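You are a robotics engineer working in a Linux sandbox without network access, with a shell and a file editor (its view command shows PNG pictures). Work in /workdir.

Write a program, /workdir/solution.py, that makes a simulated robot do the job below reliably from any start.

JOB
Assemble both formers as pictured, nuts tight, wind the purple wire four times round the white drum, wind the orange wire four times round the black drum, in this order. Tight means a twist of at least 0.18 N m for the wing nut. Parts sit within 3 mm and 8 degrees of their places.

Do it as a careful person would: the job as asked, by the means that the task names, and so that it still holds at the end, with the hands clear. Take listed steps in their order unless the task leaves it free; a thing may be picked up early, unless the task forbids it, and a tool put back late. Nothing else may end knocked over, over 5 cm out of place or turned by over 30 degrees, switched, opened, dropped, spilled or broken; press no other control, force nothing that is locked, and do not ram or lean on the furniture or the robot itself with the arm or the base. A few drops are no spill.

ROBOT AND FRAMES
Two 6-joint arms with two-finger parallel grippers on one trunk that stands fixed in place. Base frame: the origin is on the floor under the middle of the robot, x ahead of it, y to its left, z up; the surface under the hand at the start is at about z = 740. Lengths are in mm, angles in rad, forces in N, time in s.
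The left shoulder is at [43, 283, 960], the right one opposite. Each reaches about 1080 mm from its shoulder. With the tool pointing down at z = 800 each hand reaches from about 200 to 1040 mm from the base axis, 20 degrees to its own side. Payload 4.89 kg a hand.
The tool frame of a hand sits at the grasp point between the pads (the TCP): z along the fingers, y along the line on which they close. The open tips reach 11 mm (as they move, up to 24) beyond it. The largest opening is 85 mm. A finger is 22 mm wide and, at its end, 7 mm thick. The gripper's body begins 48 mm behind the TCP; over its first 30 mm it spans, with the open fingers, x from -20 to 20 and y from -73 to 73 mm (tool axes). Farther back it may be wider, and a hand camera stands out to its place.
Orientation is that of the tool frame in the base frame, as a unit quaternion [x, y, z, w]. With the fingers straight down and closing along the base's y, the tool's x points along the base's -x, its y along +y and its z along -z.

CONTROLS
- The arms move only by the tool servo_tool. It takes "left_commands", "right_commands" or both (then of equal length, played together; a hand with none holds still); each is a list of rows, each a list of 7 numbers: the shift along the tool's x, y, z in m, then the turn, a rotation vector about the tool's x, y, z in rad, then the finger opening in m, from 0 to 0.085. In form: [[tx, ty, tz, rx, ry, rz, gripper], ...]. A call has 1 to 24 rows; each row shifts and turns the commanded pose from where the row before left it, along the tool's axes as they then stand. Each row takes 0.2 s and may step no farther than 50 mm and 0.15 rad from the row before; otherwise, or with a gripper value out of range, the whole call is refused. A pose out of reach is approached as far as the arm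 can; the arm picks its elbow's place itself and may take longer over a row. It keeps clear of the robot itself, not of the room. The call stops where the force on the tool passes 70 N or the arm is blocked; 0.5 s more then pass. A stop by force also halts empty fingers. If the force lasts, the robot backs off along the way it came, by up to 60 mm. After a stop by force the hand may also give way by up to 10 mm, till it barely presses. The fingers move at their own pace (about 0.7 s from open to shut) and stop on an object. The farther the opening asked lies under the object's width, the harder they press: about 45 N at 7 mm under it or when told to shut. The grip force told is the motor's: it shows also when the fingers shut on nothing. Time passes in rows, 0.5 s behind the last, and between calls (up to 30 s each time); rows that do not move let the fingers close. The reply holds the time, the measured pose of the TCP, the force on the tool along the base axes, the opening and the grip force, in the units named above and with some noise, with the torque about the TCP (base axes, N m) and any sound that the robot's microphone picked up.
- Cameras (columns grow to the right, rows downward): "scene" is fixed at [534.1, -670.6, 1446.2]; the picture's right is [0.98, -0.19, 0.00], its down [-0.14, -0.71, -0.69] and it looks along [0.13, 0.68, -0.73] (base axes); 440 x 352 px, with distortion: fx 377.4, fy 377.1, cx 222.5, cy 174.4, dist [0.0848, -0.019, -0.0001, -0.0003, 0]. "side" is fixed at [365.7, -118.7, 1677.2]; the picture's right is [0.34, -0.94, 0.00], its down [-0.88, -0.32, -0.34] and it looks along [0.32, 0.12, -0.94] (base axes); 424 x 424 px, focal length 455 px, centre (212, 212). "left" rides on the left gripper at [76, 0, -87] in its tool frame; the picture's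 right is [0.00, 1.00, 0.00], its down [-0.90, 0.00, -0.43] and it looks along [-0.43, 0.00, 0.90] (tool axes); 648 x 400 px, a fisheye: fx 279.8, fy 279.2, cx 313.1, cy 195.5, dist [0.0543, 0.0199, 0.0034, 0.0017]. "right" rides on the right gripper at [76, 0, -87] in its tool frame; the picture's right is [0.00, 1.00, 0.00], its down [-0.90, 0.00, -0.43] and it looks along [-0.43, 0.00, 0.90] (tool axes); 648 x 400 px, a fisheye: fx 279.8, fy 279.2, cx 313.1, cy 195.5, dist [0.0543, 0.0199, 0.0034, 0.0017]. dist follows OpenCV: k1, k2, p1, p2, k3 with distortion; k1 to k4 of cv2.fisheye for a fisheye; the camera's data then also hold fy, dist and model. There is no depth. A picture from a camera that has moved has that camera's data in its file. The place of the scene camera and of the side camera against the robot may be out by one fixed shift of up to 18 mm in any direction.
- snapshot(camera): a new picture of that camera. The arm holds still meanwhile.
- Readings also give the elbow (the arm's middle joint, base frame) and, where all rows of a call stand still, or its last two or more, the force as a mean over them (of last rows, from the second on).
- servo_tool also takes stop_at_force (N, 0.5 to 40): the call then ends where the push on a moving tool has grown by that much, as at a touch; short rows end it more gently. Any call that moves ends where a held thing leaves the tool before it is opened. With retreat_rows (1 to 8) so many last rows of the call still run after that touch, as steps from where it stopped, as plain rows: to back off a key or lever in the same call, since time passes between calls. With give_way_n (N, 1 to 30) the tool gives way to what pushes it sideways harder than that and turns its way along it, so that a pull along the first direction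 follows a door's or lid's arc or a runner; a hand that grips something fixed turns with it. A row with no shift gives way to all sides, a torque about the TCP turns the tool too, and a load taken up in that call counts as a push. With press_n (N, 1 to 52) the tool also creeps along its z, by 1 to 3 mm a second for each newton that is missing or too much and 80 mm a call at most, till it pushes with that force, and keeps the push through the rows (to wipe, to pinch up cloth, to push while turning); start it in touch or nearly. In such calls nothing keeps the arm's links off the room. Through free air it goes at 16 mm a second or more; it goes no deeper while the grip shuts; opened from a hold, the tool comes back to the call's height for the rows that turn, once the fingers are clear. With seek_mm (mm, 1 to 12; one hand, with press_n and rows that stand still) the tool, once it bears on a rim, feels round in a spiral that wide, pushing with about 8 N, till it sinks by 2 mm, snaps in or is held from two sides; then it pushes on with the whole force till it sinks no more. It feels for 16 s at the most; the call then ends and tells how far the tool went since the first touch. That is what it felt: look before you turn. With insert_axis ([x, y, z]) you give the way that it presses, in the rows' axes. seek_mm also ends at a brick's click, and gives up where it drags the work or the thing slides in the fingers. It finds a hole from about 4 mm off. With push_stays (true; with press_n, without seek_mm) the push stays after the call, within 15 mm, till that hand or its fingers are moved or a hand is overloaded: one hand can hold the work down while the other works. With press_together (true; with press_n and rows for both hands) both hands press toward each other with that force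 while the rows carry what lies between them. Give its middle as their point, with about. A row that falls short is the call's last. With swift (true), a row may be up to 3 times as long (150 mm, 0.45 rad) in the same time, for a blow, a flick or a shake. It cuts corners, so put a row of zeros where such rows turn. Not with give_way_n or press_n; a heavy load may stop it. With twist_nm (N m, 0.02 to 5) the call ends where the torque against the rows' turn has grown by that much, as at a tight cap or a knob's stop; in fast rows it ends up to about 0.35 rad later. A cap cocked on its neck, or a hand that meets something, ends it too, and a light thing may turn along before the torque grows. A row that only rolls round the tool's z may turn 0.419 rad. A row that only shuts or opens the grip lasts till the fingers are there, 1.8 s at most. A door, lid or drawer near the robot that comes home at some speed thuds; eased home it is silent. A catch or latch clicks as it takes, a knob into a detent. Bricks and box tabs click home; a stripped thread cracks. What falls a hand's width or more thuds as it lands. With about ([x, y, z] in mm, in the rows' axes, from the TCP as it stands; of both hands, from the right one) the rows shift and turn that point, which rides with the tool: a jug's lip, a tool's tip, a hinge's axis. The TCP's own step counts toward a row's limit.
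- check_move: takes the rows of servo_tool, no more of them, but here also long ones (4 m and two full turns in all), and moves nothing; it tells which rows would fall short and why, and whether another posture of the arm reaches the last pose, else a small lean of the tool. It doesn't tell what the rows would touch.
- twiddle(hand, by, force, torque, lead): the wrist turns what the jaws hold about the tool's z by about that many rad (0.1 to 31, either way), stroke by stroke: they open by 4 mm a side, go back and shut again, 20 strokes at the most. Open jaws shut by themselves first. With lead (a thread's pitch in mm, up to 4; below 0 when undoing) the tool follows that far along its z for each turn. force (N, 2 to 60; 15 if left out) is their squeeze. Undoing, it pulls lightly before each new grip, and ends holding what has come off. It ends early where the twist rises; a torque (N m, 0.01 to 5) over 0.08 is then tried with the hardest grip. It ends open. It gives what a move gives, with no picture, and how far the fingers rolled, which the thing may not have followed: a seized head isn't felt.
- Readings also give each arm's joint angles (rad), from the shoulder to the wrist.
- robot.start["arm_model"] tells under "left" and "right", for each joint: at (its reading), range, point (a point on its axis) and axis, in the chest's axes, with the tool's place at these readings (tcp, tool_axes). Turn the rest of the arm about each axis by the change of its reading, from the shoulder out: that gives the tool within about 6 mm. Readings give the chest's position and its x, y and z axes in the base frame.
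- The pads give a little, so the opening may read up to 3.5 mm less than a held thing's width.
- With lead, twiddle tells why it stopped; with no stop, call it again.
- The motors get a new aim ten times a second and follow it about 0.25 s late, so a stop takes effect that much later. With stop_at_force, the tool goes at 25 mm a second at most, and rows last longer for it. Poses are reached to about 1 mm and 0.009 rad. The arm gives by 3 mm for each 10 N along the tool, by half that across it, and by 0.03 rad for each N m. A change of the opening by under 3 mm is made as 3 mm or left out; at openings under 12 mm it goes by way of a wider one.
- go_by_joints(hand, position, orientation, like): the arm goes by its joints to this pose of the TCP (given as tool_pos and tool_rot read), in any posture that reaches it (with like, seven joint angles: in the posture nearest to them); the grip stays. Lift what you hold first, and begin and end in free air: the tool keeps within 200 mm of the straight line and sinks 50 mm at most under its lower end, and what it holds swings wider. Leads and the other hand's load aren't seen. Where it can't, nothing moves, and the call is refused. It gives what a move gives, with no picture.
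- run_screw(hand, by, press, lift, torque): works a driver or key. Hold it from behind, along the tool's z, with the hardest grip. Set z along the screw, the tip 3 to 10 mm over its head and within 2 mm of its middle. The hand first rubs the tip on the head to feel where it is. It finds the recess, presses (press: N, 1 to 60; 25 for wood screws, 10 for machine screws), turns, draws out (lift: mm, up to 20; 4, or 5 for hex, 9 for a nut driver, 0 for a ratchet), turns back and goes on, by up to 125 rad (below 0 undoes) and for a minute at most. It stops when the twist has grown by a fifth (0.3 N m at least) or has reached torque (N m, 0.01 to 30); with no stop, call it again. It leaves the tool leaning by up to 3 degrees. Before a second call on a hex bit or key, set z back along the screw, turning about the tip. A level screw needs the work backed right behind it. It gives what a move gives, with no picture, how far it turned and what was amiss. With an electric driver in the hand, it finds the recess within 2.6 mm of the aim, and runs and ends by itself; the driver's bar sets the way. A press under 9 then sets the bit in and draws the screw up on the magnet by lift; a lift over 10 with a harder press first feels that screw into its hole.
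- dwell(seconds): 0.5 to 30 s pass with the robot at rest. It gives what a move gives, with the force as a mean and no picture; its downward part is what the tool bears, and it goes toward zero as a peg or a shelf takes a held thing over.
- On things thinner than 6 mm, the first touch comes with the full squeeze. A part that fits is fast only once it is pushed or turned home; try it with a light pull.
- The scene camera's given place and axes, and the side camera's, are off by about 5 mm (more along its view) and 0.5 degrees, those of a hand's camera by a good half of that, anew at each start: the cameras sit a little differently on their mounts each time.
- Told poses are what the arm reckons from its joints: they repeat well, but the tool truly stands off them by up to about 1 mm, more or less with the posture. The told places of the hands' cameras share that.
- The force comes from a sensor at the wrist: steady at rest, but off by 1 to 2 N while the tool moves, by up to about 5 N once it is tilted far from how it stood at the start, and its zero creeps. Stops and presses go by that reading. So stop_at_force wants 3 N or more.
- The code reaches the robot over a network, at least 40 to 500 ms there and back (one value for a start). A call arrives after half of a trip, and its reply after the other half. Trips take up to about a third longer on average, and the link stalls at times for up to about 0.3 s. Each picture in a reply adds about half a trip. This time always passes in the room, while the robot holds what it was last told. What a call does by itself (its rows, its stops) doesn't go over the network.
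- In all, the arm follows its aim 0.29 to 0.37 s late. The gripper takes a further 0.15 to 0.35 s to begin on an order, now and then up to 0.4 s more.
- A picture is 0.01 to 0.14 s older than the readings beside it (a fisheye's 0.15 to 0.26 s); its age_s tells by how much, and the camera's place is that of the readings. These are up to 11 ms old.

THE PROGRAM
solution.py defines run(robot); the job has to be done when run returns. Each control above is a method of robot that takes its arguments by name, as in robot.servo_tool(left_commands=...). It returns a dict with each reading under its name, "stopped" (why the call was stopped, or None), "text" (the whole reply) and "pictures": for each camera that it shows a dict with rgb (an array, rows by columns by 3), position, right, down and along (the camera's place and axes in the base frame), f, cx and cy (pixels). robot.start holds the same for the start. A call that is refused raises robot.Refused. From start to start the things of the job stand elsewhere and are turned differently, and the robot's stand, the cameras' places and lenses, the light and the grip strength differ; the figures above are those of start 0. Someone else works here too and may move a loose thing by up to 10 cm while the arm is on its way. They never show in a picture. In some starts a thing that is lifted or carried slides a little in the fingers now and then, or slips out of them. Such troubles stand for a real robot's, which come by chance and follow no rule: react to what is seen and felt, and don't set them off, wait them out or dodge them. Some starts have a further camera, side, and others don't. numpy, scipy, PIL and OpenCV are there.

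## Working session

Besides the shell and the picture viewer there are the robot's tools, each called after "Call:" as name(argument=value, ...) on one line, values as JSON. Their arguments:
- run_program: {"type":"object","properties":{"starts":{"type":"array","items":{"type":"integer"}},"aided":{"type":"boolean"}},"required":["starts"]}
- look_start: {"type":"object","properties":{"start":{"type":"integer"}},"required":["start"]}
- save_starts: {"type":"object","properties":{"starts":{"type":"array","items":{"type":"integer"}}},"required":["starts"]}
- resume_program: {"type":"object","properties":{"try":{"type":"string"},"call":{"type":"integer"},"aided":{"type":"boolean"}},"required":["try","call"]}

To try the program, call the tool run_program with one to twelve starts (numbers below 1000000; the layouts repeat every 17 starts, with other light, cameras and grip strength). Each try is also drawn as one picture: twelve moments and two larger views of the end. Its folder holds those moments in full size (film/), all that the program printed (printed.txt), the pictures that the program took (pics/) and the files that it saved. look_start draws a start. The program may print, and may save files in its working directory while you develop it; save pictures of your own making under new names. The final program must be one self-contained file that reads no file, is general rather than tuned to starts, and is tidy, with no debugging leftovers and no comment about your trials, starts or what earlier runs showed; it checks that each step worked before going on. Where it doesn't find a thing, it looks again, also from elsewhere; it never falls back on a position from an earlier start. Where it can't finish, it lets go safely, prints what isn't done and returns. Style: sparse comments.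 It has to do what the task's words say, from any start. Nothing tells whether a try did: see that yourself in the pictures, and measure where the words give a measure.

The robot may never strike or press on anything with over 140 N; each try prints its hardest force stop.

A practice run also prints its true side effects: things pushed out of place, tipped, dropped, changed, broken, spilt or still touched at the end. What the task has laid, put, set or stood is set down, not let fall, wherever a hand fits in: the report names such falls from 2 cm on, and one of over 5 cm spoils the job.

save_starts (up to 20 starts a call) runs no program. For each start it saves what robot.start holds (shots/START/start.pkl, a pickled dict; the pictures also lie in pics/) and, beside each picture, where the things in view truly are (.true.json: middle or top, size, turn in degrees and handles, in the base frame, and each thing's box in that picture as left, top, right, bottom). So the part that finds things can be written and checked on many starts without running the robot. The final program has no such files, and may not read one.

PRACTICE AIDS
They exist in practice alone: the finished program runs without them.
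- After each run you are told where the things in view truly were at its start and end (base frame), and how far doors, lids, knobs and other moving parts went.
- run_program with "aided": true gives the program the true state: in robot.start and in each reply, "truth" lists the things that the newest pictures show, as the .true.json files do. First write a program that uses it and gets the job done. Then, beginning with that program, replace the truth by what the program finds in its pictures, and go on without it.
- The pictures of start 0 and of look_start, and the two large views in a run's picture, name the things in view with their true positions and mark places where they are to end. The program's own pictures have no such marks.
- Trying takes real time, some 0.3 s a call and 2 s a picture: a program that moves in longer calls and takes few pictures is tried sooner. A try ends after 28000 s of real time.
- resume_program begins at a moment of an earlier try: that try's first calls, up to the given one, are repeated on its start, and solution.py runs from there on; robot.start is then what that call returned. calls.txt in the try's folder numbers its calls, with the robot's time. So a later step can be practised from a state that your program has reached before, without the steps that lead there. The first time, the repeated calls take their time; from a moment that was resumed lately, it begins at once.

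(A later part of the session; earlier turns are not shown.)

```bash
cd /workdir && cat src/core.py
```

```text
"""Assembles two coil formers and winds a wire four times round each drum."""
from dataclasses import dataclass
from functools import partial

import cv2
import numpy as np
from scipy import ndimage
from scipy.optimize import least_squares
from scipy.sparse.csgraph import dijkstra
from scipy.spatial import cKDTree
from scipy.spatial.transform import Rotation

PI = np.pi
rad = np.radians
UP = np.array([0.0, 0.0, 1.0])

# Heights above the table, in mm.
PLATE_TOP, FLANGE_TOP, STUD_TOP = 8.0, 14.0, 82.0
NUT_START, TRAVEL = 75.0, 150.0

PITCH = 1.25  # mm, of the studs
TIGHT = 0.4  # N m
SQUEEZE = 6.0  # mm by which the fingers are told to close under a part's width
LAST_TURN = 4.36  # turns of the hand that leave four on the drum


class Trouble(Exception):
    """A step that did not work."""


def wrap(angle, period=2 * PI):
    return (angle + period / 2) % period - period / 2


def heading(angle):
    return np.array([np.cos(angle), np.sin(angle), 0.0])


def about_z(angle):
    return Rotation.from_rotvec([0, 0, angle]).as_matrix()


def at(xy, z):
    return np.array([xy[0], xy[1], z], float)


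def attitude(yaw, lean=(0.0, 0.0)):
    """Tool axes with the fingers down; lean is the way they point, as long as their angle."""
    tip = Rotation.from_rotvec([lean[1], -lean[0], 0]).as_matrix()
    return tip @ about_z(yaw) @ np.diag([-1.0, 1.0, -1.0])


def tip_reach(gap):
    return np.interp(gap, [0, 14, 20, 40, 60, 85], [23.9, 24.4, 24.2, 22.5, 18.9, 10.9])


class View:
    """A picture of a hand camera, with the camera's place corrected by the arm's calibration."""

    def __init__(self, picture, arm):
        self.rgb = picture['rgb'].astype(np.float32)
        self.focal = np.array([picture['f'], picture.get('fy', picture['f'])])
        self.centre = np.array([picture['cx'], picture['cy']])
        self.k = picture['dist']
        self.told_place = np.array(picture['position'], float)
        u, _, v = np.linalg.svd(np.array([picture[a] for a in ('right', 'down', 'along')], float).T)
        self.told_axes = u @ v
        self.tcp, self.tool, self.gap = arm.pos.copy(), arm.rot.copy(), arm.gap
        self.correct(arm.camera_error)
        self.clear = self._clear_of_hand()
        self.balance(arm.table_colour)

    def correct(self, error):
        self.place = self.told_place + self.told_axes @ error[:3]
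        self.axes = self.told_axes @ Rotation.from_rotvec(error[3:]).as_matrix()

    def balance(self, table_colour):
        self.tone = self.rgb * (100 / table_colour).astype(np.float32)

    def _distort(self, t):
        return t * (1 + t**2 * (self.k[0] + t**2 * (self.k[1] + t**2 * (self.k[2] + t**2 * self.k[3]))))

    def project(self, points):
        q = (points - self.place) @ self.axes
        r = np.hypot(q[..., 0], q[..., 1]) + 1e-9
        scale = self._distort(np.arctan2(r, q[..., 2])) / r
        return self.centre + self.focal * q[..., :2] * scale[..., None]

    def _clear_of_hand(self):
        rows, cols = np.indices(self.rgb.shape[:2])
        r = np.hypot((cols - self.centre[0]) / self.focal[0], (rows - self.centre[1]) / self.focal[1])
        clear = (r < 1.1).astype(np.uint8)
        g, tip = self.gap / 2, tip_reach(self.gap)
        pad = [(g, tip), (g + 8, tip), (g + 15, tip - 18), (g + 15, tip - 39), (g, tip - 39)]
        inner = [(g + 4, tip - 39), (g + 16, tip - 39), (26, -75), (8, -75)]
        outer = [(g + 10, tip - 38), (g + 30, tip - 42), (68, -72), (30, -72)]
        palm = [(0, -55), (30, -55), (30, -75), (0, -75)]
        for side in (-1, 1):
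            for outline, half in ((pad, 12), (inner, 20), (outer, 15), (palm, 21)):
                corners = np.array([(x, side * y, z) for y, z in outline for x in (-half, half)], float)
                pixels = self.project(self.tcp + corners @ self.tool.T)
                cv2.fillConvexPoly(clear, cv2.convexHull(pixels.round().astype(np.int32)), 0)
        return cv2.erode(clear, np.ones((5, 5), np.uint8), borderValue=0)

    def sample(self, points, image=None):
        """The colours at a two-dimensional array of points, and which of them are in view."""
        pixels = self.project(points).astype(np.float32)
        values = cv2.remap(self.rgb if image is None else image, pixels, None, cv2.INTER_CUBIC)
        return values, cv2.remap(self.clear, pixels, None, cv2.INTER_NEAREST) > 0


class Arm:
    CAMERA = np.array([76.0, 0.0, -87.0])

    def __init__(self, robot, name):
        self.robot, self.name = robot, name
        self.side = 1.0 if name == 'left' else -1.0
        self.base = np.array([60.0, 420.0 * self.side, 960.0])
        self.camera_error, self.table_colour = np.zeros(6), np.full(3, 125.0)
        self.read(robot.start)
        self.opening = min(self.gap, 85.0)

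    def read(self, reply):
        self.reply = reply
        self.pos = np.array(reply[self.name + '_tool_pos'], float)
        self.rot = Rotation.from_quat(reply[self.name + '_tool_rot']).as_matrix()
        self.gap = reply[self.name + '_finger_gap']
        self.force = np.array(reply[self.name + '_force'], float)
        self.twist = reply[self.name + '_ft_torque'][2]
        self.stopped = reply.get('stopped') or ''
        self.yaw, self.lean = self.split(self.pos, self.rot)

    def split(self, pos, rot):
        """The yaw, within half a turn of the arm's plane, and the lean of a tool pose."""
        z = rot[:, 2]
        lean = z[:2] * np.arccos(min(1.0, -z[2])) / max(np.hypot(z[0], z[1]), 1e-9)
        upright = attitude(0.0, lean).T @ rot
        pan = self.posture(pos, rot)[1]
        return pan + wrap(-np.arctan2(upright[1, 0], upright[0, 0]) - pan), lean

    def posture(self, pos, rot):
        """How far the arm is stretched, the direction of its plane, and the angle of its last joint."""
        wrist = pos - 242 * rot[:, 2] - self.base
        pan = np.arctan2(wrist[1], wrist[0]) + self.side * np.arcsin(min(1.0, 134 / np.hypot(*wrist[:2])))
        link = np.cross(rot[:, 2], heading(pan + PI / 2))
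        link /= np.linalg.norm(link)
        joint = wrist - 100 * link
        return np.hypot(joint @ heading(pan), joint[2]), pan, np.arctan2(-link @ rot[:, 1], -link @ rot[:, 0])

    def reaches(self, pos, yaw, lean=(0.0, 0.0)):
        stretch, pan, roll = self.posture(pos, attitude(yaw, lean))
        return 200 < stretch < 807 and abs(roll) < 2.9 and abs(yaw - pan) < PI

    def above(self, pos, z, yaw, lean):
        """A point in reach at height z over pos, drawn towards the shoulder if need be; else None."""
        points = (at(pos[:2] - back * self.outward(pos), z) for back in (0, 10, 20, 30))
        return next((point for point in points if self.reaches(point, yaw, lean)), None)

    def outward(self, point):
        d = point[:2] - self.base[:2]
        return d / np.linalg.norm(d)

    def pan(self, point):
        return self.posture(at(point, 900), attitude(0.0))[1]

    def play(self, rows, **options):
        for i in range(0, len(rows), 24):
            self.read(self.robot.servo_tool(**{self.name + '_commands': rows[i:i + 24]}, **options))
            if 'left the tool' in self.stopped:
                raise Trouble('what the %s hand held slipped out' % self.name)
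            if 'out of reach' in self.reply['text']:
                raise Trouble('the %s hand could not reach its aim' % self.name)
            if self.stopped:
                return False
        return True

    def rows_through(self, poses, step):
        """Rows through poses (position, yaw, lean), the first being where the tool is."""
        rows = []
        for (p0, yaw0, lean0), (p1, yaw1, lean1) in zip(poses, poses[1:]):
            turn = np.hypot(yaw1 - yaw0, np.linalg.norm(lean1 - lean0))
            n = int(max(1, np.ceil(np.linalg.norm(p1 - p0) / step), np.ceil(turn / 0.135)))
            axes = [attitude(yaw0 + (yaw1 - yaw0) * f, lean0 + (lean1 - lean0) * f) for f in np.linspace(0, 1, n + 1)]
            for a, b in zip(axes, axes[1:]):
                shift = a.T @ (p1 - p0) / n / 1000
                rows.append([*shift, *Rotation.from_matrix(a.T @ b).as_rotvec(), self.opening / 1000])
        return rows

    def follow(self, poses, step=42.0, **options):
        """Goes through poses from the measured one; False if the force stopped it on the way."""
        poses = [(self.pos, self.yaw, self.lean)] + [(np.array(p, float), y, np.array(l, float)) for p, y, l in poses]
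        return self.play(self.rows_through(poses, step), **options)

    def move(self, pos, yaw=None, lean=None, opening=None, step=42.0, within=3.0):
        goal = (pos, self.yaw if yaw is None else yaw, self.lean if lean is None else lean)
        if opening is not None:
            self.opening = opening
        for _ in range(3):
            if not self.follow([goal], step):
                raise Trouble('the %s hand was stopped: %s' % (self.name, self.stopped))
            askew = np.hypot(self.yaw - goal[1], np.linalg.norm(self.lean - goal[2]))
            if np.linalg.norm(self.pos - pos) < within and askew < 0.008 + 0.006 * within:
                break

    def rise(self, floor):
        if self.pos[2] < floor - 5:
            top = self.above(self.pos, floor, self.yaw, self.lean)
            top = at(self.pos[:2] - 40 * self.outward(self.pos), floor) if top is None else top
            knee = at(self.pos, min(self.pos[2] + 25, floor - 2))
            self.follow([(pos, self.yaw, self.lean) for pos in (knee, top)], 25.0)

    def travel(self, pos, yaw, lean, floor, opening=None):
        """Goes to a pose by a way that stays above floor."""
        self.rise(floor)
        if pos[2] < floor - 5:
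            self.move(self.above(pos, floor, yaw, lean), yaw, lean, opening, within=8.0)
        self.move(pos, yaw, lean, opening)

    def lower(self, z, force=5.0, step=5.0):
        """Goes straight down to z; False if it touched something first."""
        return self.follow([(at(self.pos, z), self.yaw, self.lean)], step, stop_at_force=force)

    def still(self, rows=2):
        return [[0, 0, 0, 0, 0, 0, self.opening / 1000]] * rows

    def roll(self, angle, pace):
        """Rows that turn the tool about its z, clockwise as seen from above."""
        n = int(abs(angle) / pace) + 1
        return [[0, 0, 0, 0, 0, angle / n, self.opening / 1000]] * n

    def grip(self, opening):
        self.opening = opening
        self.play(self.still(1))

    def rest(self):
        self.read(self.robot.dwell(seconds=0.5))

    def look(self):
        self.rest()
        return View(self.robot.snapshot(camera=self.name)['pictures'][self.name], self)

    def viewpoint(self, target, distance, yaw=0.0, lean=None):
        """A pose in reach that shows target from that distance, clear of the fingers in the picture."""
        offset = self.CAMERA + distance * np.array([-np.sin(0.2), 0, np.cos(0.2)])
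        for extra in rad(np.arange(0, 50, 7)):
            tilt = extra * self.outward(target) + (0 if lean is None else np.asarray(lean))
            pos = target - attitude(yaw, tilt) @ offset
            if self.reaches(pos, yaw, tilt):
                return pos, yaw, tilt
        return None
```

```bash
cd /workdir && cat src/vision.py
```

```text
def polygon(corners, z, sign, spacing=1.5, margin=1.0, closed=True):
    """Edge points of an anticlockwise outline: x, y, z, outward normal, and +1 where the inside is brighter."""
    corners, rows = np.array(corners, float), []
    for a, b in list(zip(corners, np.roll(corners, -1, 0)))[:None if closed else -1]:
        length = np.linalg.norm(b - a)
        way = (b - a) / length
        for s in np.linspace(margin, length - margin, max(2, int(length / spacing))):
            rows.append([*(a + s * way), z, way[1], -way[0], 0, sign])
    return np.array(rows)


def box(x, y, half_x, half_y):
    return [(x - half_x, y - half_y), (x + half_x, y - half_y), (x + half_x, y + half_y), (x - half_x, y + half_y)]


def circle(x, y, radius, z, sign, spacing=1.5):
    angles = np.linspace(0, 2 * PI, 4 * int(np.ceil(PI * radius / 2 / spacing)), endpoint=False)
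    return np.array([[x + radius * c, y + radius * s, z, c, s, 0, sign] for c, s in zip(np.cos(angles), np.sin(angles))])


def repeated(edges, times):
    turns = [about_z(2 * PI * k / times).T for k in range(times)]
    return np.vstack([np.hstack([edges[:, :3] @ t, edges[:, 3:6] @ t, edges[:, 6:]]) for t in turns])


def axes_of(pose):
    """A pose is a position, a yaw, and tilts about the part's own x and y."""
    return about_z(pose[3]) @ Rotation.from_rotvec([pose[4], pose[5], 0]).as_matrix()


def placed(edges, pose):
    axes = axes_of(pose)
    return np.hstack([pose[:3] + edges[:, :3] @ axes.T, edges[:, 3:6] @ axes.T, edges[:, 6:]])


def faces(view, edges):
    """Which edges have their wall turned to the camera."""
    return ((view.place - edges[:, :3]) * edges[:, 3:6]).sum(1) > 0


def plan(centre, half, step, z):
    """A level grid of points whose rows run along x and whose columns run along y."""
    x, y = (c + step * np.arange(-int(h / step), int(h / step) + 1) for c, h in zip(centre, half))
    return np.dstack([*np.meshgrid(x, y, indexing='ij'), np.full((len(x), len(y)), float(z))])


def slopes(views, channel, grid, floor):
    """Direction fields of the edges on a plan, and its mean brightness, over the views that show each cell."""
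    total, weight = np.zeros((5,) + grid.shape[:2], np.float32), np.full(grid.shape[:2], 1e-3, np.float32)
    for view in views:
        values, seen = view.sample(grid, channel(view))
        u, v = np.gradient(cv2.GaussianBlur(values, (0, 0), 0.8))
        size = np.hypot(u, v) + floor
        u, v = u / size, v / size
        way = view.place - grid
        trust = cv2.erode(seen.astype(np.float32), np.ones((5, 5))) * (300 * way[..., 2] / (way**2).sum(2))**2
        total += trust * np.array([u, v, u * u - v * v, 2 * u * v, values])
        weight += trust
    return total / weight


def match(fields, edges, step, yaws):
    """At each cell of a plan: how well the edges agree with the fields, and at which yaw."""
    n = int(np.hypot(edges[:, 0], edges[:, 1]).max() / step) + 2
    best, turn = np.full(fields[0].shape, -1.0), np.zeros(fields[0].shape)
    for yaw in yaws:
        x, y, _, nx, ny, _, sign = placed(edges, np.array([0, 0, 0, yaw, 0, 0])).T
        cells = (np.round(x / step).astype(int) + n, np.round(y / step).astype(int) + n)
        either, score = sign == 0, 0
        for field, weight in zip(fields, (-sign * nx, -sign * ny, either * (nx * nx - ny * ny), either * 2 * nx * ny)):
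            if weight.any():
                kernel = np.zeros((2 * n + 1, 2 * n + 1), np.float32)
                np.add.at(kernel, cells, weight / len(edges))
                score = score + cv2.filter2D(field, -1, kernel, borderType=cv2.BORDER_CONSTANT)
        turn[score > best] = yaw
        best = np.maximum(best, score)
    return best, turn


def find_edges(view, image, edges, reach):
    """For each edge point: whether a step in brightness lies near it, its pixel, and the picture's direction across it."""
    points, normals, signs = edges[:, :3], edges[:, 3:6], edges[:, 6:]
    pixels = view.project(points)
    along = view.project(points + 0.1 * np.cross(UP, normals)) - pixels
    across = along[:, ::-1] * [1, -1] / np.linalg.norm(along, axis=1, keepdims=True)
    scale = ((view.project(points + 0.1 * normals) - pixels) * across).sum(1) / 0.1
    across *= np.sign(scale)[:, None]
    reach = np.maximum(reach * np.abs(scale), 1.2)
    offsets = 0.5 * np.arange(-int(2 * reach.max()) - 2, int(2 * reach.max()) + 3)
    line = (pixels[:, None] + offsets[:, None] * across[:, None]).astype(np.float32)
    profile = cv2.remap(image, line, None, cv2.INTER_CUBIC)
    slope = ndimage.gaussian_filter1d(profile, 1.6, axis=1, order=1, mode='nearest')
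    slope = np.where(signs == 0, np.abs(slope), -signs * slope)
    near = np.abs(offsets) <= reach[:, None]
    k, rows = np.argmax(np.where(near, slope, -np.inf), 1), np.arange(len(edges))
    a, b, c = slope[rows, k - 1], slope[rows, k], slope[rows, k + 1]
    seen = ((cv2.remap(view.clear, line, None, cv2.INTER_NEAREST) > 0) | ~near).all(1)
    good = seen & (b >= a) & (b > c) & (b > 0.4 + 0.01 * profile[rows, k])
    shift = offsets[k] + 0.25 * (a - c) / np.where(good, a - 2 * b + c, 1)
    return good, pixels + shift[:, None] * across, across, seen


def fit(views, channel, outline, pose, spread, reaches, camera=None):
    """Fits a pose, and on request the camera's error, to the edges of outline(view, pose) in the views.

    Gives the pose, the share of the visible edge that was confirmed, and the camera's error."""
    start = np.concatenate([pose, [0.0], np.zeros(6) if camera is None else camera])
    prior = np.concatenate([pose, np.zeros(7)])
    spread = np.concatenate([spread, [0.5], np.zeros(6) if camera is None else CAMERA_SPREAD])
    free, state = spread > 0, start.copy()

    def misfit(values):
        state[free] = values
        errors = []
        for view, edges, pixels, across in found:
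            if camera is not None:
                view.correct(state[7:])
            miss = ((view.project(placed(edges, state)[:, :3]) - pixels) * across).sum(1)
            errors.append((miss + state[6] * edges[:, 6]) / 0.4)
        errors = np.concatenate(errors)
        return np.concatenate([errors / (1 + errors**2 / softness**2)**0.375, 2 * (values - prior[free]) / spread[free]])

    for reach in reaches:
        found, visible, softness = [], 0, 1 + reach
        for view in views:
            edges = outline(view, state[:6])
            good, pixels, across, seen = find_edges(view, channel(view), placed(edges, state), reach)
            found.append((view, edges[good], pixels[good], across[good]))
            visible += seen.sum()
        errors = misfit(least_squares(misfit, state[free], x_scale=spread[free], max_nfev=12).x)[:-free.sum()]
    return state[:6], (np.abs(errors) < 1.6).sum() / max(visible, 0.4 * len(edges)), state[7:]


CAMERA_SPREAD = np.array([3.0, 3.0, 3.0, 0.006, 0.006, 0.006])
POST_OFFSET, PLATE_HALF, FLANGE_RADIUS = 110.0, (58.4, 175.7), 49.3
PLATE_RIM = polygon(box(0, 0, *PLATE_HALF), 7.1, -1, 5.0, 4.0)
FLANGES = np.vstack([circle(0, s * POST_OFFSET, FLANGE_RADIUS, 13.8, 1, 3.0) for s in (-1, 1)])
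MARKS = np.vstack([circle(0, -POST_OFFSET, 26.85, 14.3, -1, 2.0)]
                  + [polygon(box(-40.1, s * 29.75, 8.1, 22.15), 8.2, 1, 2.0, 2.0) for s in (-1, 1)])


def plate_outline(view, pose):
    rim = PLATE_RIM.copy()
    rim[faces(view, placed(rim, pose)), 2] = 0.9
    return np.vstack([rim, FLANGES[~faces(view, placed(FLANGES, pose))], MARKS])


def find_plate(views, table):
    """The rough pose of the plate, with the large former on its +y side, or None."""
    grid = plan((750, 0), (380, 520), 3.0, table + PLATE_TOP)
    fields = slopes(views, lambda view: np.log((view.rgb[..., 0] + 8) / (view.rgb[..., 1] + 8)), grid, 0.02)
    score, turn = match(fields, np.vstack([PLATE_RIM, FLANGES]), 3.0, rad(np.arange(-90, 90, 3)))
    cell = np.unravel_index(score.argmax(), score.shape)
    pose = np.array([*grid[cell][:2], table, turn[cell], 0, 0])
    discs = [slopes(views, grey, placed(circle(0, s * POST_OFFSET, 20, FLANGE_TOP, 0), pose)[:, :3].reshape(4, -1, 3), 1)[4].mean()
             for s in (1, -1)]
    pose[3] += PI * (discs[0] < discs[1])
    return pose if score[cell] > 0.3 else None


def grey(view):
    return view.tone.mean(2)


def red(view):
    return view.tone[..., 0].copy()


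def yellow(view):
    return 60 + 0.5 * (view.tone[..., 0] + view.tone[..., 1]) - view.tone[..., 2]


def drum_edges(radius, sign, slot_half):
    rim = circle(0, 0, radius, 45, sign)
    slot = polygon([(radius - 1, slot_half[1]), (12.1, slot_half[0]), (12.1, -slot_half[0]), (radius - 1, -slot_half[1])],
                   45, sign, 1.2, closed=False)
    slots = repeated(slot * [1, 1, 1, 1, 1, 1, -1], 4)
    return np.vstack([rim[np.abs(rim[:, :2]).min(1) > 4.5], slots, polygon(box(0, 0, 6.4, 6.4), 45, -1, 0.8, 1.2)])


def toppled_nut_edges():
    """A nut that lies on its hub, with the wings' tips at x = 0 and its foot behind them."""
    wing = polygon([(-4.5, 8.6), (3.7, 13.3), (3.7, 20), (-3.5, 20), (-12.5, 13), (-14.8, 9), (-4.5, 9)], 10.6, 1, 1.2, 0.8, False)
    hub = [(5.5 * s - 10.5, y, 9 + np.sqrt(81 - y * y), s, 0, 0, 1) for s in (-1, 1) for y in np.linspace(-4, 4, 8)]
    return np.vstack([wing, wing * [1, -1, 1, 1, -1, 1, 1], hub])


@dataclass(eq=False)
class Kind:
    """A kind of part. Heights count from its foot; tones are the limits of its face's brightness, the table's being 100."""
    name: str
    height: float
    face: float
    period: float
    edges: np.ndarray
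    channel: object
    tones: tuple
    cell: float
    discs: list
    width: float
    opening: float
    grip_height: float
    lean: float
    seat: float
    roll: float = 0.0


RING = circle(0, 0, 9.15, 11, 1, 1.0)
NUT_EDGES = np.vstack([circle(0, 0, 3.8, 11, -1, 0.7), RING[np.abs(RING[:, 1]) > 3.5],
                       repeated(polygon(box(16.3, 0, 3.3, 1.65), 20, 1, 1.0, 0.7), 2)])
STAR_EDGES = np.vstack([repeated(polygon([(16, 0), (34.6, 23.3), (23.3, 34.6), (0, 16)], 9, 1, closed=False), 4),
                        polygon(box(0, 0, 6.4, 6.4), 9, -1, 0.8, 1.2)])
WHITE = Kind('white drum', 45, 45, PI / 2, drum_edges(27.0, 1, (2.45, 2.95)), grey, (100, 400), 1.5,
             discs=[(0, 0, 27)], width=53.5, opening=72, grip_height=43, lean=0.6, seat=14)
BLACK = Kind('black drum', 45, 45, PI / 2, drum_edges(20.9, 0, (3.1, 3.2)), grey, (0, 85), 1.5,
             discs=[(0, 0, 21)], width=41.5, opening=60, grip_height=44, lean=0.6, seat=14)
STAR = Kind('star', 9, 9, PI / 2, STAR_EDGES, yellow, (100, 400), 2.0,
            discs=[(0, 0, 21)] + [(x, y, 13) for x, y in box(0, 0, 22, 22)], width=48.5, opening=68, grip_height=22.3, lean=0.22, seat=59)
NUT = Kind('nut', 20, 11, PI, NUT_EDGES, grey, (40, 400), 1.0,
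           discs=[(0, 0, 9.5), (-14, 0, 6), (14, 0, 6)], width=18, opening=32, grip_height=27, lean=0.45, seat=68)
TOPPLED = Kind('toppled nut', 18, 12, 2 * PI, toppled_nut_edges(), grey, (0, 400), 1.0,
               discs=[(-10, 0, 10), (-3, -13, 8), (-3, 13, 8)], width=38.5, opening=52, grip_height=0, lean=0, seat=0, roll=0.4)
KINDS = (WHITE, BLACK, STAR, NUT)


def refine(views, kind, pose, reaches=(3.0, 1.5, 1.0), spread=(5, 5, 0, 0.15, 0, 0)):
    """The fitted pose of a part, and the share of its edges that the views confirm."""
    return fit(views, kind.channel, lambda view, _: kind.edges, pose, np.array(spread, float), reaches)[:2]


def wing_yaw(views, pose):
    """The direction in which a nut's wing tips outshine what lies beside them."""
    yaws = np.arange(0, PI, rad(2))
    spots = np.array([(s * x, y, 20.0) for y in (0, -3.6, 3.6) for s in (-1, 1) for x in (14.5, 16.5, 18.5)])
    grid = np.array([pose[:3] + spots @ about_z(yaw).T for yaw in yaws])
    contrast = 0 * yaws
    for view in views:
        values, seen = view.sample(grid, grey(view))
        values = np.log(values.clip(0) + 10).reshape(-1, 3, 2, 3).mean(3)
        contrast += ((values[:, 0] - values[:, 1:].max(1)) * seen.reshape(-1, 3, 2, 3)[:, 0].all(2)).mean(1)
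    return yaws[contrast.argmax()]


def find_parts(views, kind, grid, least, check_tone=True):
    """The poses on a plan at which at least that share of a part's edges is confirmed, the surest first."""
    fields = slopes(views, lambda view: np.log(kind.channel(view).clip(0) + 10), grid + kind.face * UP, 0.025 * kind.cell)
    if kind is NUT:
        score, turn = match(fields, np.vstack([circle(0, 0, 3.8, 0, -1, 0.7), RING]), kind.cell, [0.0])
    else:
        score, turn = match(fields, kind.edges, kind.cell, np.arange(0, kind.period, rad(6)))
    if check_tone:
        ring = np.hypot(*np.meshgrid(*[np.arange(-12, 13) * kind.cell] * 2)) - (6.5 if kind is NUT else 11)
        ring = (np.abs(ring) < 1.5).astype(np.float32)
        tone = np.exp(cv2.filter2D(fields[4], -1, ring / ring.sum())) - 10
        score *= (kind.tones[0] < tone) & (tone < kind.tones[1])
    peaks = np.argwhere((score > 0.24) & (score == ndimage.maximum_filter(score, int(30 / kind.cell))))
    found = []
    for cell in sorted(map(tuple, peaks), key=lambda c: -score[c])[:7]:
        pose = np.array([*grid[cell], turn[cell], 0, 0])
        near = [view for view in views if view.sample(pose[None, None, :3] + kind.face * UP)[1].all()]
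        if kind is NUT:
            pose[3] = wing_yaw(near, pose)
        if near:
            pose, share = refine(near, kind, pose, spread=(5, 5, 0, 0.15, kind.roll, 0))
            pose[:2] += 9 * axes_of(pose)[:2, 2]
            pose[4] = 0
            if share >= least:
                found.append((share * score[cell], pose))
    return [pose for _, pose in sorted(found, key=lambda item: -item[0])]


def find_leaflet(views, plate):
    """The x of the leaflet's foot, which is far off if there is none."""
    grid = plan(plate[:2] + [270, 0], (190, 480), 3.0, plate[2])
    edge = cv2.blur(slopes(views, grey, grid, 3.0)[0], (80, 1)).max(1)
    return grid[edge > max(0.5, 0.8 * edge.max()), 0, 0].min(initial=2000.0) - 5


def wire_ridges(view, colour, grid):
    """How strongly each cell of a plan shows a thin line of that colour, and which cells are in view."""
    values, seen = view.sample(grid, np.log(view.tone + 10) @ np.array(colour, np.float32))
    ground = cv2.morphologyEx(cv2.GaussianBlur(values, (0, 0), 1.5), cv2.MORPH_OPEN, np.ones((11, 11)))
    return cv2.GaussianBlur(values - ground, (0, 0), 1.0) * seen, seen


def wire_ends(view, colour, grid):
    """The wire's middle line from each end that is in view, as points 2 mm apart."""
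    ridges, seen = wire_ridges(view, colour, grid)
    inside = ndimage.binary_erosion(seen, iterations=8)
    labels = ndimage.label(ridges > 0.07, np.ones((3, 3)))[0]
    lines = []
    for label in np.flatnonzero(np.bincount(labels.ravel())[1:] > 150) + 1:
        cells = (labels == label) & (ridges > 0.35 * np.percentile(ridges[labels == label], 90))
        points, weights = grid[cells], ridges[cells]
        tree = cKDTree(points)
        links = tree.sparse_distance_matrix(tree, 3.0).tocsr()
        way = dijkstra(links, indices=weights.argmax())
        for _ in range(2):
            end = np.where(np.isfinite(way), way, -1).argmax()
            way = dijkstra(links, indices=end)
            linked = np.isfinite(way)
            bins = (way[linked] / 2).astype(int)
            if bins.max() > 35 and linked.sum() < 18 * bins.max() and inside[cells][end]:
                mass = np.bincount(bins, weights[linked])
                line = np.array([np.bincount(bins, (weights * c)[linked]) for c in points.T]).T[mass > 0]
                lines.append(line / mass[mass > 0, None])
    return lines


def shows_wire(view, colour, start, end):
    """Whether a thin line of that colour runs near the straight line between two points."""
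    tint = cv2.GaussianBlur(np.log(view.tone + 10) @ np.array(colour, np.float32), (0, 0), 0.8)
    ridges = cv2.morphologyEx(tint, cv2.MORPH_TOPHAT, np.ones((15, 15))) * view.clear
    values, seen = view.sample(np.linspace(start, end, 20)[None], cv2.dilate(ridges, np.ones((25, 25))))
    return (values[seen] > 0.2).sum() > max(0.7 * seen.sum(), 4)


PURPLE, ORANGE = (0.4, -1.0, 0.6), (1.0, -0.35, -0.65)
```

```bash
cd /workdir && sed -n 1,470p src/job.py
```

```text
def hand_points(opening):
    """Points on the fingers, the gripper's body and its camera, in the tool frame."""
    g, tip = opening / 2, tip_reach(opening)
    depths = np.concatenate([np.arange(0, 48, 6.0), np.arange(48, 220, 10.0)])
    half_x = np.interp(depths, [0, 30, 38, 90, 130], [11, 11, 20, 22, 40])
    half_y = np.interp(depths, [0, 19, 36, 44, 60, 85, 130], [g + 7.5, g + 14, g + 18, g + 32, g + 38, 74, 45])
    points = [(x, s * y, tip - d) for d, hx, hy in zip(depths, half_x, half_y) for x in (-hx, 0, hx) for s in (-1, 1)
              for y in ((g, hy) if d < 65 else (0, hy / 2, hy))]
    points += [(x, y, z) for x, z in ((40, -70), (70, -68), (98, -80), (98, -115)) for y in (-25, 0, 25)]
    return np.array(points, float)


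@dataclass(eq=False)
class Part:
    kind: Kind
    pose: np.ndarray


@dataclass(eq=False)
class Former:
    """end is +1 or -1: the end of the plate at which its post stands."""
    name: str
    end: float
    drum: Kind
    wire: str
    colour: tuple
    mounted: list


@dataclass(eq=False)
class Grasp:
    arm: Arm
    hover: np.ndarray
    pos: np.ndarray
    yaw: float
    lean: np.ndarray
    opening: float
    width: float
    direct: bool


class Hold:
    """How a part sits in a hand."""

    def __init__(self, arm, kind, pose):
        self.arm, self.kind = arm, kind
        self.offset, self.turn = (arm.pos - pose[:3]) @ axes_of(pose), axes_of(pose).T @ arm.rot

    def pose(self):
        axes = self.arm.rot @ self.turn.T
        yaw = np.arctan2(axes[1, 0] - axes[0, 1], axes[0, 0] + axes[1, 1])
        tilt = Rotation.from_matrix(about_z(-yaw) @ axes).as_rotvec()
        return np.array([*(self.arm.pos - axes @ self.offset), yaw, *tilt[:2]])

    def tool(self, foot, yaw):
        """The tool's position, yaw and lean with the part upright at that place."""
        pos = foot + about_z(yaw) @ self.offset
        return (pos, *self.arm.split(pos, about_z(yaw) @ self.turn))


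class Bench:
    """What is known of the things on the table, and the ways to learn it."""

    def __init__(self, robot):
        self.arms = [Arm(robot, 'left'), Arm(robot, 'right')]
        self.formers = [Former('large', 1, WHITE, 'purple', PURPLE, []), Former('small', -1, BLACK, 'orange', ORANGE, [])]
        self.plates, self.parts = {}, []
        self.table, self.leaflet = 740.0, 2000.0

    @property
    def floor(self):
        return self.table + TRAVEL

    @property
    def plate(self):
        return self.plates[self.arms[0]]

    def post(self, former, plate=None):
        plate = self.plate if plate is None else plate
        return plate[:3] + former.end * POST_OFFSET * heading(plate[3] + PI / 2)

    def hands(self, former):
        """The arm on the former's side, and the other."""
        return self.arms[::1 if self.post(former)[1] > self.plate[1] else -1]

    def ground(self, points):
        x, y = np.moveaxis(np.abs((points - self.plate[:3]) @ about_z(self.plate[3]))[..., :2], -1, 0)
        level = np.where((x < PLATE_HALF[0]) & (y < PLATE_HALF[1]), PLATE_TOP, 0.0)
        return self.table + np.where(np.hypot(x, y - POST_OFFSET) < FLANGE_RADIUS, FLANGE_TOP, level)

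    def clearance(self, points, but=None, plate=True):
        """The least distance from points to the things on the table."""
        discs = []
        for former in self.formers:
            heights = [(FLANGE_RADIUS, FLANGE_TOP), (9, STUD_TOP)]
            heights += [(43 if kind is STAR else 27, kind.seat + kind.height) for kind in former.mounted]
            discs += [(*self.post(former)[:2], radius, self.table + top) for radius, top in heights]
        for part in self.parts:
            if part is not but:
                discs += [(*(part.pose[:3] + about_z(part.pose[3]) @ (x, y, 0))[:2], radius, part.pose[2] + part.kind.height)
                          for x, y, radius in part.kind.discs]
        discs = np.array(discs)
        beside = np.linalg.norm(points[:, None, :2] - discs[:, :2], axis=2) - discs[:, 2]
        least = np.maximum(beside, points[:, 2:] - discs[:, 3]).min()
        if plate:
            local = (points - self.plate[:3]) @ about_z(self.plate[3])
            least = min(least, (np.abs(local) - [*PLATE_HALF, PLATE_TOP]).max(1).min())
        return min(least, (self.leaflet + 0.5 * (points[:, 2] - self.table) - points[:, 0]).min())

    def room(self, pos, yaw, lean, opening, **options):
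        return self.clearance(pos + hand_points(opening) @ attitude(yaw, lean).T, **options)

    def park(self, arm):
        home = np.array([430.0, 430.0 * arm.side, self.table + 280])
        if np.linalg.norm(arm.pos - home) > 10:
            arm.travel(home, 0.0, (0, 0), self.floor)

    def bring(self, arm, pos, yaw, lean, opening=None):
        """Takes a hand to a pose over the things, with the other out of its way."""
        self.park(self.arms[arm is self.arms[0]])
        arm.travel(pos, yaw, lean, self.floor, opening)

    def looks(self, arm, aims):
        """Pictures for those aims (target, distance, yaw, lean) that the arm can take."""
        views = []
        for target, *rest in aims:
            pose = arm.viewpoint(at(target, self.table), *rest)
            if pose is not None:
                self.bring(arm, *pose, 85.0)
                views.append(arm.look())
        return views

    def wide_aims(self, arm):
        middle = self.plates[arm][:2]
        return [(middle + (x, y * arm.side), 360, 0.0) for x, y in ((130, 140), (-80, 110))]

    def calibrate(self, arm):
        """Finds the plate, and from several views of it how the hand's camera sits on its mount."""
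        views, plate = [], None
        for x, y in ((680, 80), (800, 250), (560, 200), (800, -50)):
            views += self.looks(arm, [((x, y * arm.side), 430, 0.0)])
            plate = find_plate(views, self.table)
            if plate is not None:
                break
        else:
            raise Trouble('the plate was not found')
        self.plates[arm] = plate
        near = plate[:2] + (0, 75 * arm.side)
        pan = arm.pan(near)
        aims = [(near, distance, pan + turn, tilt * heading(pan + turn)[:2])
                for turn, tilt, distance in ((0, 0, 240), (-1.9, -0.3, 270), (-0.6, 0.4, 240), (1.0, -0.3, 270), (2.4, 0.2, 240))]
        views += self.looks(arm, self.wide_aims(arm) + aims)
        plate, share, error = fit(views, red, plate_outline, plate, np.array([20, 20, 3, 0.1, 0, 0]), (9, 5, 3, 1.5, 1), np.zeros(6))
        if share < 0.5:
            raise Trouble('the plate was not seen well enough')
        colours, seen = views[0].sample(plan(plate, (150, 330), 5.0, plate[2]))
        self.plates[arm], arm.camera_error, arm.table_colour = plate, error, np.median(colours[seen], 0)
        for view in views:
            view.correct(error)
            view.balance(arm.table_colour)
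        return views

    def survey(self):
        views = [view for arm in self.arms for view in self.calibrate(arm)]
        self.table = np.mean([plate[2] for plate in self.plates.values()])
        self.leaflet = find_leaflet(views, self.plate)
        self.parts = self.scan(views, self.plate[:2] + (30, 0), (260, 480), 0.45, KINDS)

    def search(self):
        """Takes stock of the loose parts anew, from more places."""
        views = []
        for arm in sorted(self.arms, key=lambda arm: arm.pos[2]):
            middle = self.plates[arm][:2]
            views += self.looks(arm, self.wide_aims(arm) + [(middle + (x, 300 * arm.side), 360, 0.0) for x in (-80, 130)]
                                + [(middle, 300, arm.pan(middle))])
        self.parts = self.scan(views, self.plate[:2] + (30, 0), (260, 560), 0.42, KINDS + (TOPPLED,))

    def scan(self, views, centre, half, least, kinds):
        parts = []
        for kind in kinds:
            sort = NUT if kind is TOPPLED else kind
            missing = sum(sort in (former.drum, STAR, NUT) and sort not in former.mounted for former in self.formers)
            missing -= sum(part.kind is sort for part in parts)
            if missing:
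                grid = plan(centre, half, kind.cell, self.table)
                grid[..., 2] = self.ground(grid)
                taken = [self.post(former) for former in self.formers] + [part.pose[:3] for part in parts]
                poses = [pose for pose in find_parts(views, kind, grid, least)
                         if min(np.linalg.norm((pose[:3] - place)[:2]) for place in taken) > 16]
                parts += [Part(kind, pose) for pose in poses[:missing]]
        return parts

    def look_closely(self, arm, part):
        """Updates the part and its neighbours from one picture; False if the part is not in it."""
        kinds = KINDS + (TOPPLED,) * (part.kind is TOPPLED)
        fresh, stale = self.scan([arm.look()], part.pose, (135, 135), 0.62, kinds), list(self.parts)
        pairs = [(np.linalg.norm((new.pose - old.pose)[:2]), new, old) for new in fresh for old in stale if new.kind is old.kind]
        for distance, new, old in sorted(pairs, key=lambda pair: pair[0]):
            if distance < 130 and new in fresh and old in stale:
                old.pose = new.pose
                fresh.remove(new)
                stale.remove(old)
        self.parts += fresh
        return part not in stale


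class Assembly:
    """Puts the parts on the posts."""

    def __init__(self, bench):
        self.bench, self.hold, self.tried = bench, None, []

    def grasps(self, part, former, arms):
        """The ways to take a part, with their costs. A direct grasp also serves to mount it."""
        bench, kind = self.bench, part.kind
        foot = part.pose[:3]
        for arm in arms:
            pan = arm.pan(foot)
            mounts = arm.reaches(at(bench.post(former), bench.floor + 15), arm.pan(bench.post(former)))
            for k in (11, 12, 13) if kind is TOPPLED else range(0, 24, 1 if kind is former.drum else 6):
                yaw = pan + wrap(part.pose[3] + k * PI / 12 - pan)
                across = kind is NUT and k % 12 == 6
                width = 40.0 if across else kind.width
                for tilt in np.unique(kind.lean * np.linspace(-1, 1, 9)):
                    lean = tilt * heading(yaw)[:2]
                    tip = tip_reach(width)
                    rise = 11.5 if across else max(kind.grip_height - tip, 1.0 + 11 * np.sin(abs(tilt)))
                    pos = foot + rise * UP - tip * attitude(yaw, lean)[:, 2]
                    hover = arm.above(pos, bench.floor, yaw, lean)
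                    if hover is None or not arm.reaches(pos + 25 * UP, yaw, lean):
                        continue
                    direct = mounts and tilt == 0 and k % 6 == 0 and not across and kind is not TOPPLED
                    way = (pos, (pos + 25 * UP + hover) / 2)
                    for margin in (kind.opening - kind.width, 7.0):
                        room = min(bench.room(p, yaw, lean, width + margin, but=part, plate=foot[2] < bench.table + 4) for p in way)
                        cost = (-min(room, 5) + 0.3 * abs(yaw - pan) + 10 * abs(tilt) + 0.7 * (margin == 7) + 3 * (not direct)
                                + 2 * (kind is TOPPLED and k != 12)
                                + 1.5 * (arm is not bench.hands(former)[0]) * direct
                                + sum(3 for old in self.tried if np.linalg.norm(old.pos - pos) < 6 and abs(old.yaw - yaw) < 0.2))
                        if room > 1:
                            yield cost, Grasp(arm, hover, pos, yaw, lean, width + margin, width, direct)

    def best_grasp(self, part, former, arms):
        options = list(self.grasps(part, former, arms))
        if not options:
            raise Trouble('no hand can take the %s' % part.kind.name)
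        return min(options, key=lambda option: option[0])[1]

    def choose(self, kind, former):
        bench = self.bench
        kinds = (NUT, TOPPLED) if kind is NUT else (kind,)
        if not any(part.kind in kinds for part in bench.parts):
            bench.search()
        parts = [part for part in bench.parts if part.kind in kinds]
        if not parts:
            raise Trouble('no %s was found' % kind.name)
        side = bench.hands(former)[0].side
        parts.sort(key=lambda part: -side * part.pose[1] - 500 * (part.pose[2] > bench.table + 4))
        return next((part for part in parts if any(self.grasps(part, former, bench.arms))), parts[0])

    def take(self, part, former):
        bench = self.bench
        for _ in range(4):
            grasp, before = self.best_grasp(part, former, bench.arms), part.pose
            arm = grasp.arm
            bench.bring(arm, grasp.hover, grasp.yaw, grasp.lean, 85.0)
            if not bench.look_closely(arm, part):
                bench.parts.remove(part)
                raise Trouble('the %s is not where it was' % part.kind.name)
            if np.linalg.norm((part.pose - before)[:2]) < 8:
                break
        grasp = self.best_grasp(part, former, [arm])
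        self.tried.append(grasp)
        arm.move(grasp.hover, grasp.yaw, grasp.lean, grasp.opening, within=1.5)
        way = [(pos, grasp.yaw, grasp.lean) for pos in (grasp.pos + 25 * UP, grasp.pos)]
        if not arm.follow(way, 6.0, stop_at_force=5):
            raise Trouble('the fingers met something on their way to the %s' % part.kind.name)
        if np.linalg.norm(arm.pos - grasp.pos) > 1.2:
            arm.move(grasp.pos, grasp.yaw, grasp.lean, within=1.0)
        if part.kind is TOPPLED:
            arm.lower(grasp.pos[2] - 6, force=3.0, step=1.0)
        arm.grip(grasp.width - SQUEEZE)
        if abs(arm.gap - grasp.width) > 3.5:
            arm.grip(grasp.opening)
            raise Trouble('the %s was not gripped well' % part.kind.name)
        bench.parts.remove(part)
        self.tried.clear()
        self.hold = Hold(arm, part.kind, part.pose)
        if part.kind is TOPPLED:
            # Its new foot is the hub's rim; set down on that, well over half way up, it falls upright.
            rim = part.pose[:3] - 16 * heading(part.pose[3])
            self.hold = Hold(arm, TOPPLED, np.array([*rim, part.pose[3], 0, 1.0]))
        arm.rise(bench.floor)
        return grasp

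    def look_in_hand(self):
        """Measures how the part sits in the fingers, and gives the picture."""
        arm, kind = self.hold.arm, self.hold.kind
        view, expected = arm.look(), self.hold.pose()
        found = find_parts([view], kind, plan(expected, (60, 60), kind.cell, expected[2]), 0.0, check_tone=False)
        starts = [expected] + [np.array([*pose[:3], expected[3] + wrap(pose[3] - expected[3], kind.period), *expected[4:]])
                               for pose in found[:1]]
        fits = [refine([view], kind, pose, (3, 2, 1, 0.7), (4, 4, 4, 0.1, 0.15, 0.15)) for pose in starts]
        pose, share = max(fits, key=lambda item: item[1])
        if abs(pose[2] - expected[2]) < 1.5 and np.hypot(*(pose - expected)[4:]) < 0.04:
            pose[[2, 4, 5]] = expected[[2, 4, 5]]
            pose = refine([view], kind, pose, (1.5, 0.7))[0]
        if share > 0.4:
            self.hold = Hold(arm, kind, pose)
        return view

    def best_stand(self, feet, yaws, opening, prefer=0.0):
        """Of the places and yaws given, the handiest for the held part: its foot and its yaw."""
        bench, hold, options = self.bench, self.hold, []
        arm = hold.arm
        for rank, foot in enumerate(feet):
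            for part_yaw in yaws:
                pos, yaw, lean = hold.tool(foot, part_yaw)
                if arm.reaches(pos, yaw, lean) and arm.reaches(at(pos, bench.floor), yaw, lean):
                    room = bench.room(pos, yaw, lean, opening, plate=False)
                    options.append((-min(room, 6) + abs(yaw - arm.pan(pos) - prefer) + 0.2 * rank, foot, part_yaw))
        if not options:
            raise Trouble('the %s hand cannot bring the %s there' % (arm.name, hold.kind.name))
        return min(options, key=lambda option: option[0])[1:]

    def let_go(self, opening):
        arm, self.hold = self.hold.arm, None
        arm.grip(opening)
        arm.rise(self.bench.floor)

    def set_down(self, taker):
        """Stands the held part on the free middle of the plate, within the taker's reach."""
        bench, arm, kind = self.bench, self.hold.arm, self.hold.kind
        plate, opening = bench.plates[arm], min(arm.gap + 14, 85.0)
        spots = [(0, 0), (-14, 8), (-20, 16), (-30, 16), (-100, 0), (-100, 60), (-100, -60), (-140, 0), (110, 0), (110, 90)]
        feet = [plate[:3] + (x, y * taker.side, 0) for x, y in spots]
        feet = [at(foot, bench.ground(foot)) for foot in feet]
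        size = max(np.hypot(x, y) + radius for x, y, radius in kind.discs)
        rim = circle(0, 0, size, 2, 0, 8.0)[:, :3]
        feet = [foot for foot in feet if taker.reaches(at(foot, bench.floor + 10), taker.pan(foot))
                and bench.clearance(foot + rim, plate=foot[2] < bench.table + 4) > 2]
        foot, yaw = self.best_stand(feet, plate[3] + np.arange(12) * PI / 6, opening)
        pos, *bearing = self.hold.tool(foot, yaw)
        arm.travel(at(pos, bench.floor), *bearing, bench.floor)
        if kind is TOPPLED:
            part = Part(NUT, np.array([*(foot - 9 * heading(yaw)), yaw + PI / 2, 0, 0]))
        else:
            part = Part(kind, np.array([*foot, yaw, 0, 0]))
            self.look_in_hand()
            pos, *bearing = self.hold.tool(foot, yaw)
            arm.move(at(pos, bench.floor), *bearing)
        arm.lower(pos[2] + 10)
        arm.lower(pos[2] - 12, force=3.0, step=2.0)
        bench.parts.append(part)
        self.let_go(opening)

    def over_post(self, former, yaw):
        """Centres the held part just over the stud, and gives the post's place as this hand sees it."""
        bench, arm = self.bench, self.hold.arm
        plate = bench.plates[arm]
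        above = (STUD_TOP + 8) * UP
        arm.travel(*self.hold.tool(bench.post(former, plate) + above, yaw), bench.floor)
        view = self.look_in_hand()
        seen, share, _ = fit([view], red, plate_outline, plate, np.array([2, 2, 0, 0.002, 0, 0]), (2.5, 1.5, 1))
        post = bench.post(former, seen if share > 0.4 and np.linalg.norm(seen - plate) < 3 else plate)
        arm.move(*self.hold.tool(post + above, yaw), within=0.9)
        return post

    def slide_on(self, z):
        """Lowers the held part until its foot is at z, feeling for the hole where it bears on the post."""
        arm = self.hold.arm
        goal = z + arm.pos[2] - self.hold.pose()[2]
        for _ in range(3):
            arm.lower(goal - 4, step=4.0)
            if arm.pos[2] < goal + 2.5:
                return True
            bearing = arm.pos[2]
            arm.play(arm.still(3), press_n=10, seek_mm=3, insert_axis=list(-UP @ arm.rot))
            if arm.pos[2] > bearing - 4:
                break
        return arm.pos[2] < goal + 6.5

    def put_on(self, former):
        bench, kind = self.bench, self.hold.kind
        plate = bench.plates[self.hold.arm]
        yaws = plate[3] + (np.arange(24) * PI / 12 if kind is NUT else np.arange(4) * PI / 2)
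        yaw = self.best_stand([bench.post(former) + kind.seat * UP], yaws, kind.opening, PI / 2 * (kind is NUT))[1]
        for nudge in (0.0, 0.03, -0.03):
            post = self.over_post(former, yaw + nudge)
            if self.slide_on(post[2] + (NUT_START if kind is NUT else kind.seat)):
                break
        else:
            raise Trouble('the %s would not go on the post' % kind.name)
        if kind is NUT:
            self.screw(self.hold.arm, post, NUT_START)
        else:
            self.let_go(kind.opening)

    def start_thread(self, arm):
        """Half a turn under a light push. Gives the stud's axis, and whether a light pull shows the thread has caught."""
        before, down = arm.pos, -UP @ arm.rot
        rows = [[*(down * (PITCH / 2 + 1.2) / 24000), *(down * PI / 24), arm.opening / 1000]] * 24
        arm.play(rows, about=[(self.hold.pose()[:3] - arm.pos) @ arm.rot[:, 0], 0, 0])
        axis, height = (before + arm.pos) / 2, arm.pos[2]
        caught = not arm.lower(height + 5, force=6.0, step=2.5)
        if not caught:
            arm.lower(height - 3, force=4.0, step=2.5)
        return axis, caught

    def regrip(self, arm, axis, foot, yaw):
        arm.opening = 50.0
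        arm.play(arm.still(1) + arm.roll(arm.yaw - yaw, 0.4))
        arm.move(at(axis, foot + 28.5), yaw, (0, 0), within=1.2)
        zero = arm.twist
        arm.grip(NUT.width - SQUEEZE)
        if abs(arm.gap - NUT.width) > 3.5:
            arm.grip(50.0)
            raise Trouble('the nut was not found on the stud')
        self.hold = Hold(arm, NUT, np.array([*at(axis, foot), yaw, 0, 0]))
        return zero

    def stroke(self, arm, zero, pace):
        """Half a turn of the nut, in small steps once it bears; True if it is tight."""
        end, torque = arm.yaw - PI, 0.0
        while arm.yaw > end + 0.05 or (torque > 0.12 and arm.yaw > end - 1.0):
            if torque > 0.12 or not arm.play(arm.roll(arm.yaw - end, pace), twist_nm=0.14):
                arm.play(arm.roll(0.09, pace) + arm.still(3))
            torque = arm.twist - zero
            if torque > TIGHT:
                return True
        return False

    def screw(self, arm, post, height):
        """Turns the held nut, which stands at that height on the stud, until it is tight, and lets it go."""
        start = arm.yaw
        try:
            for _ in range(4):
                axis, caught = self.start_thread(arm) if height > NUT.seat + 3 else (arm.pos, True)
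                if caught:
                    break
                self.regrip(arm, axis, post[2] + height, start)
            else:
                raise Trouble('the nut did not catch on the thread')
            for half_turns in range(1, 18):
                free = max(height - NUT.seat - half_turns * PITCH / 2, 0.0)
                zero = self.regrip(arm, axis, post[2] + NUT.seat + free, start)
                if self.stroke(arm, zero, 0.4 if free > 1.5 else 0.14):
                    return
            raise Trouble('the nut did not get tight')
        finally:
            self.let_go(50.0)

    def resume_screwing(self, arm, former, pose):
        post = self.bench.post(former, self.bench.plates[arm])
        yaw = arm.pan(post) + PI / 2 + wrap(pose[3] - arm.pan(post) - PI / 2, PI)
        arm.move(arm.pos, yaw, (0, 0), 50.0)
        self.regrip(arm, pose[:2], pose[2], yaw)
        self.screw(arm, post, pose[2] - post[2])

    def on_post(self, arm, kind, former):
        """The pose in which a picture from above shows the part on the post, or None."""
        bench = self.bench
        post, yaw = bench.post(former, bench.plates[arm]), bench.plates[arm][3]
        for turn in (0.0, 1.2 * np.sign(arm.pan(post) - arm.yaw)):
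            bench.bring(arm, at(post, bench.floor), arm.yaw + turn, (0, 0), min(kind.opening + 18, 85.0))
            view, fits = arm.look(), []
            for height in (NUT.seat, NUT_START) if kind is NUT else (kind.seat,):
                pose = np.array([*post + height * UP, yaw, 0, 0])
```

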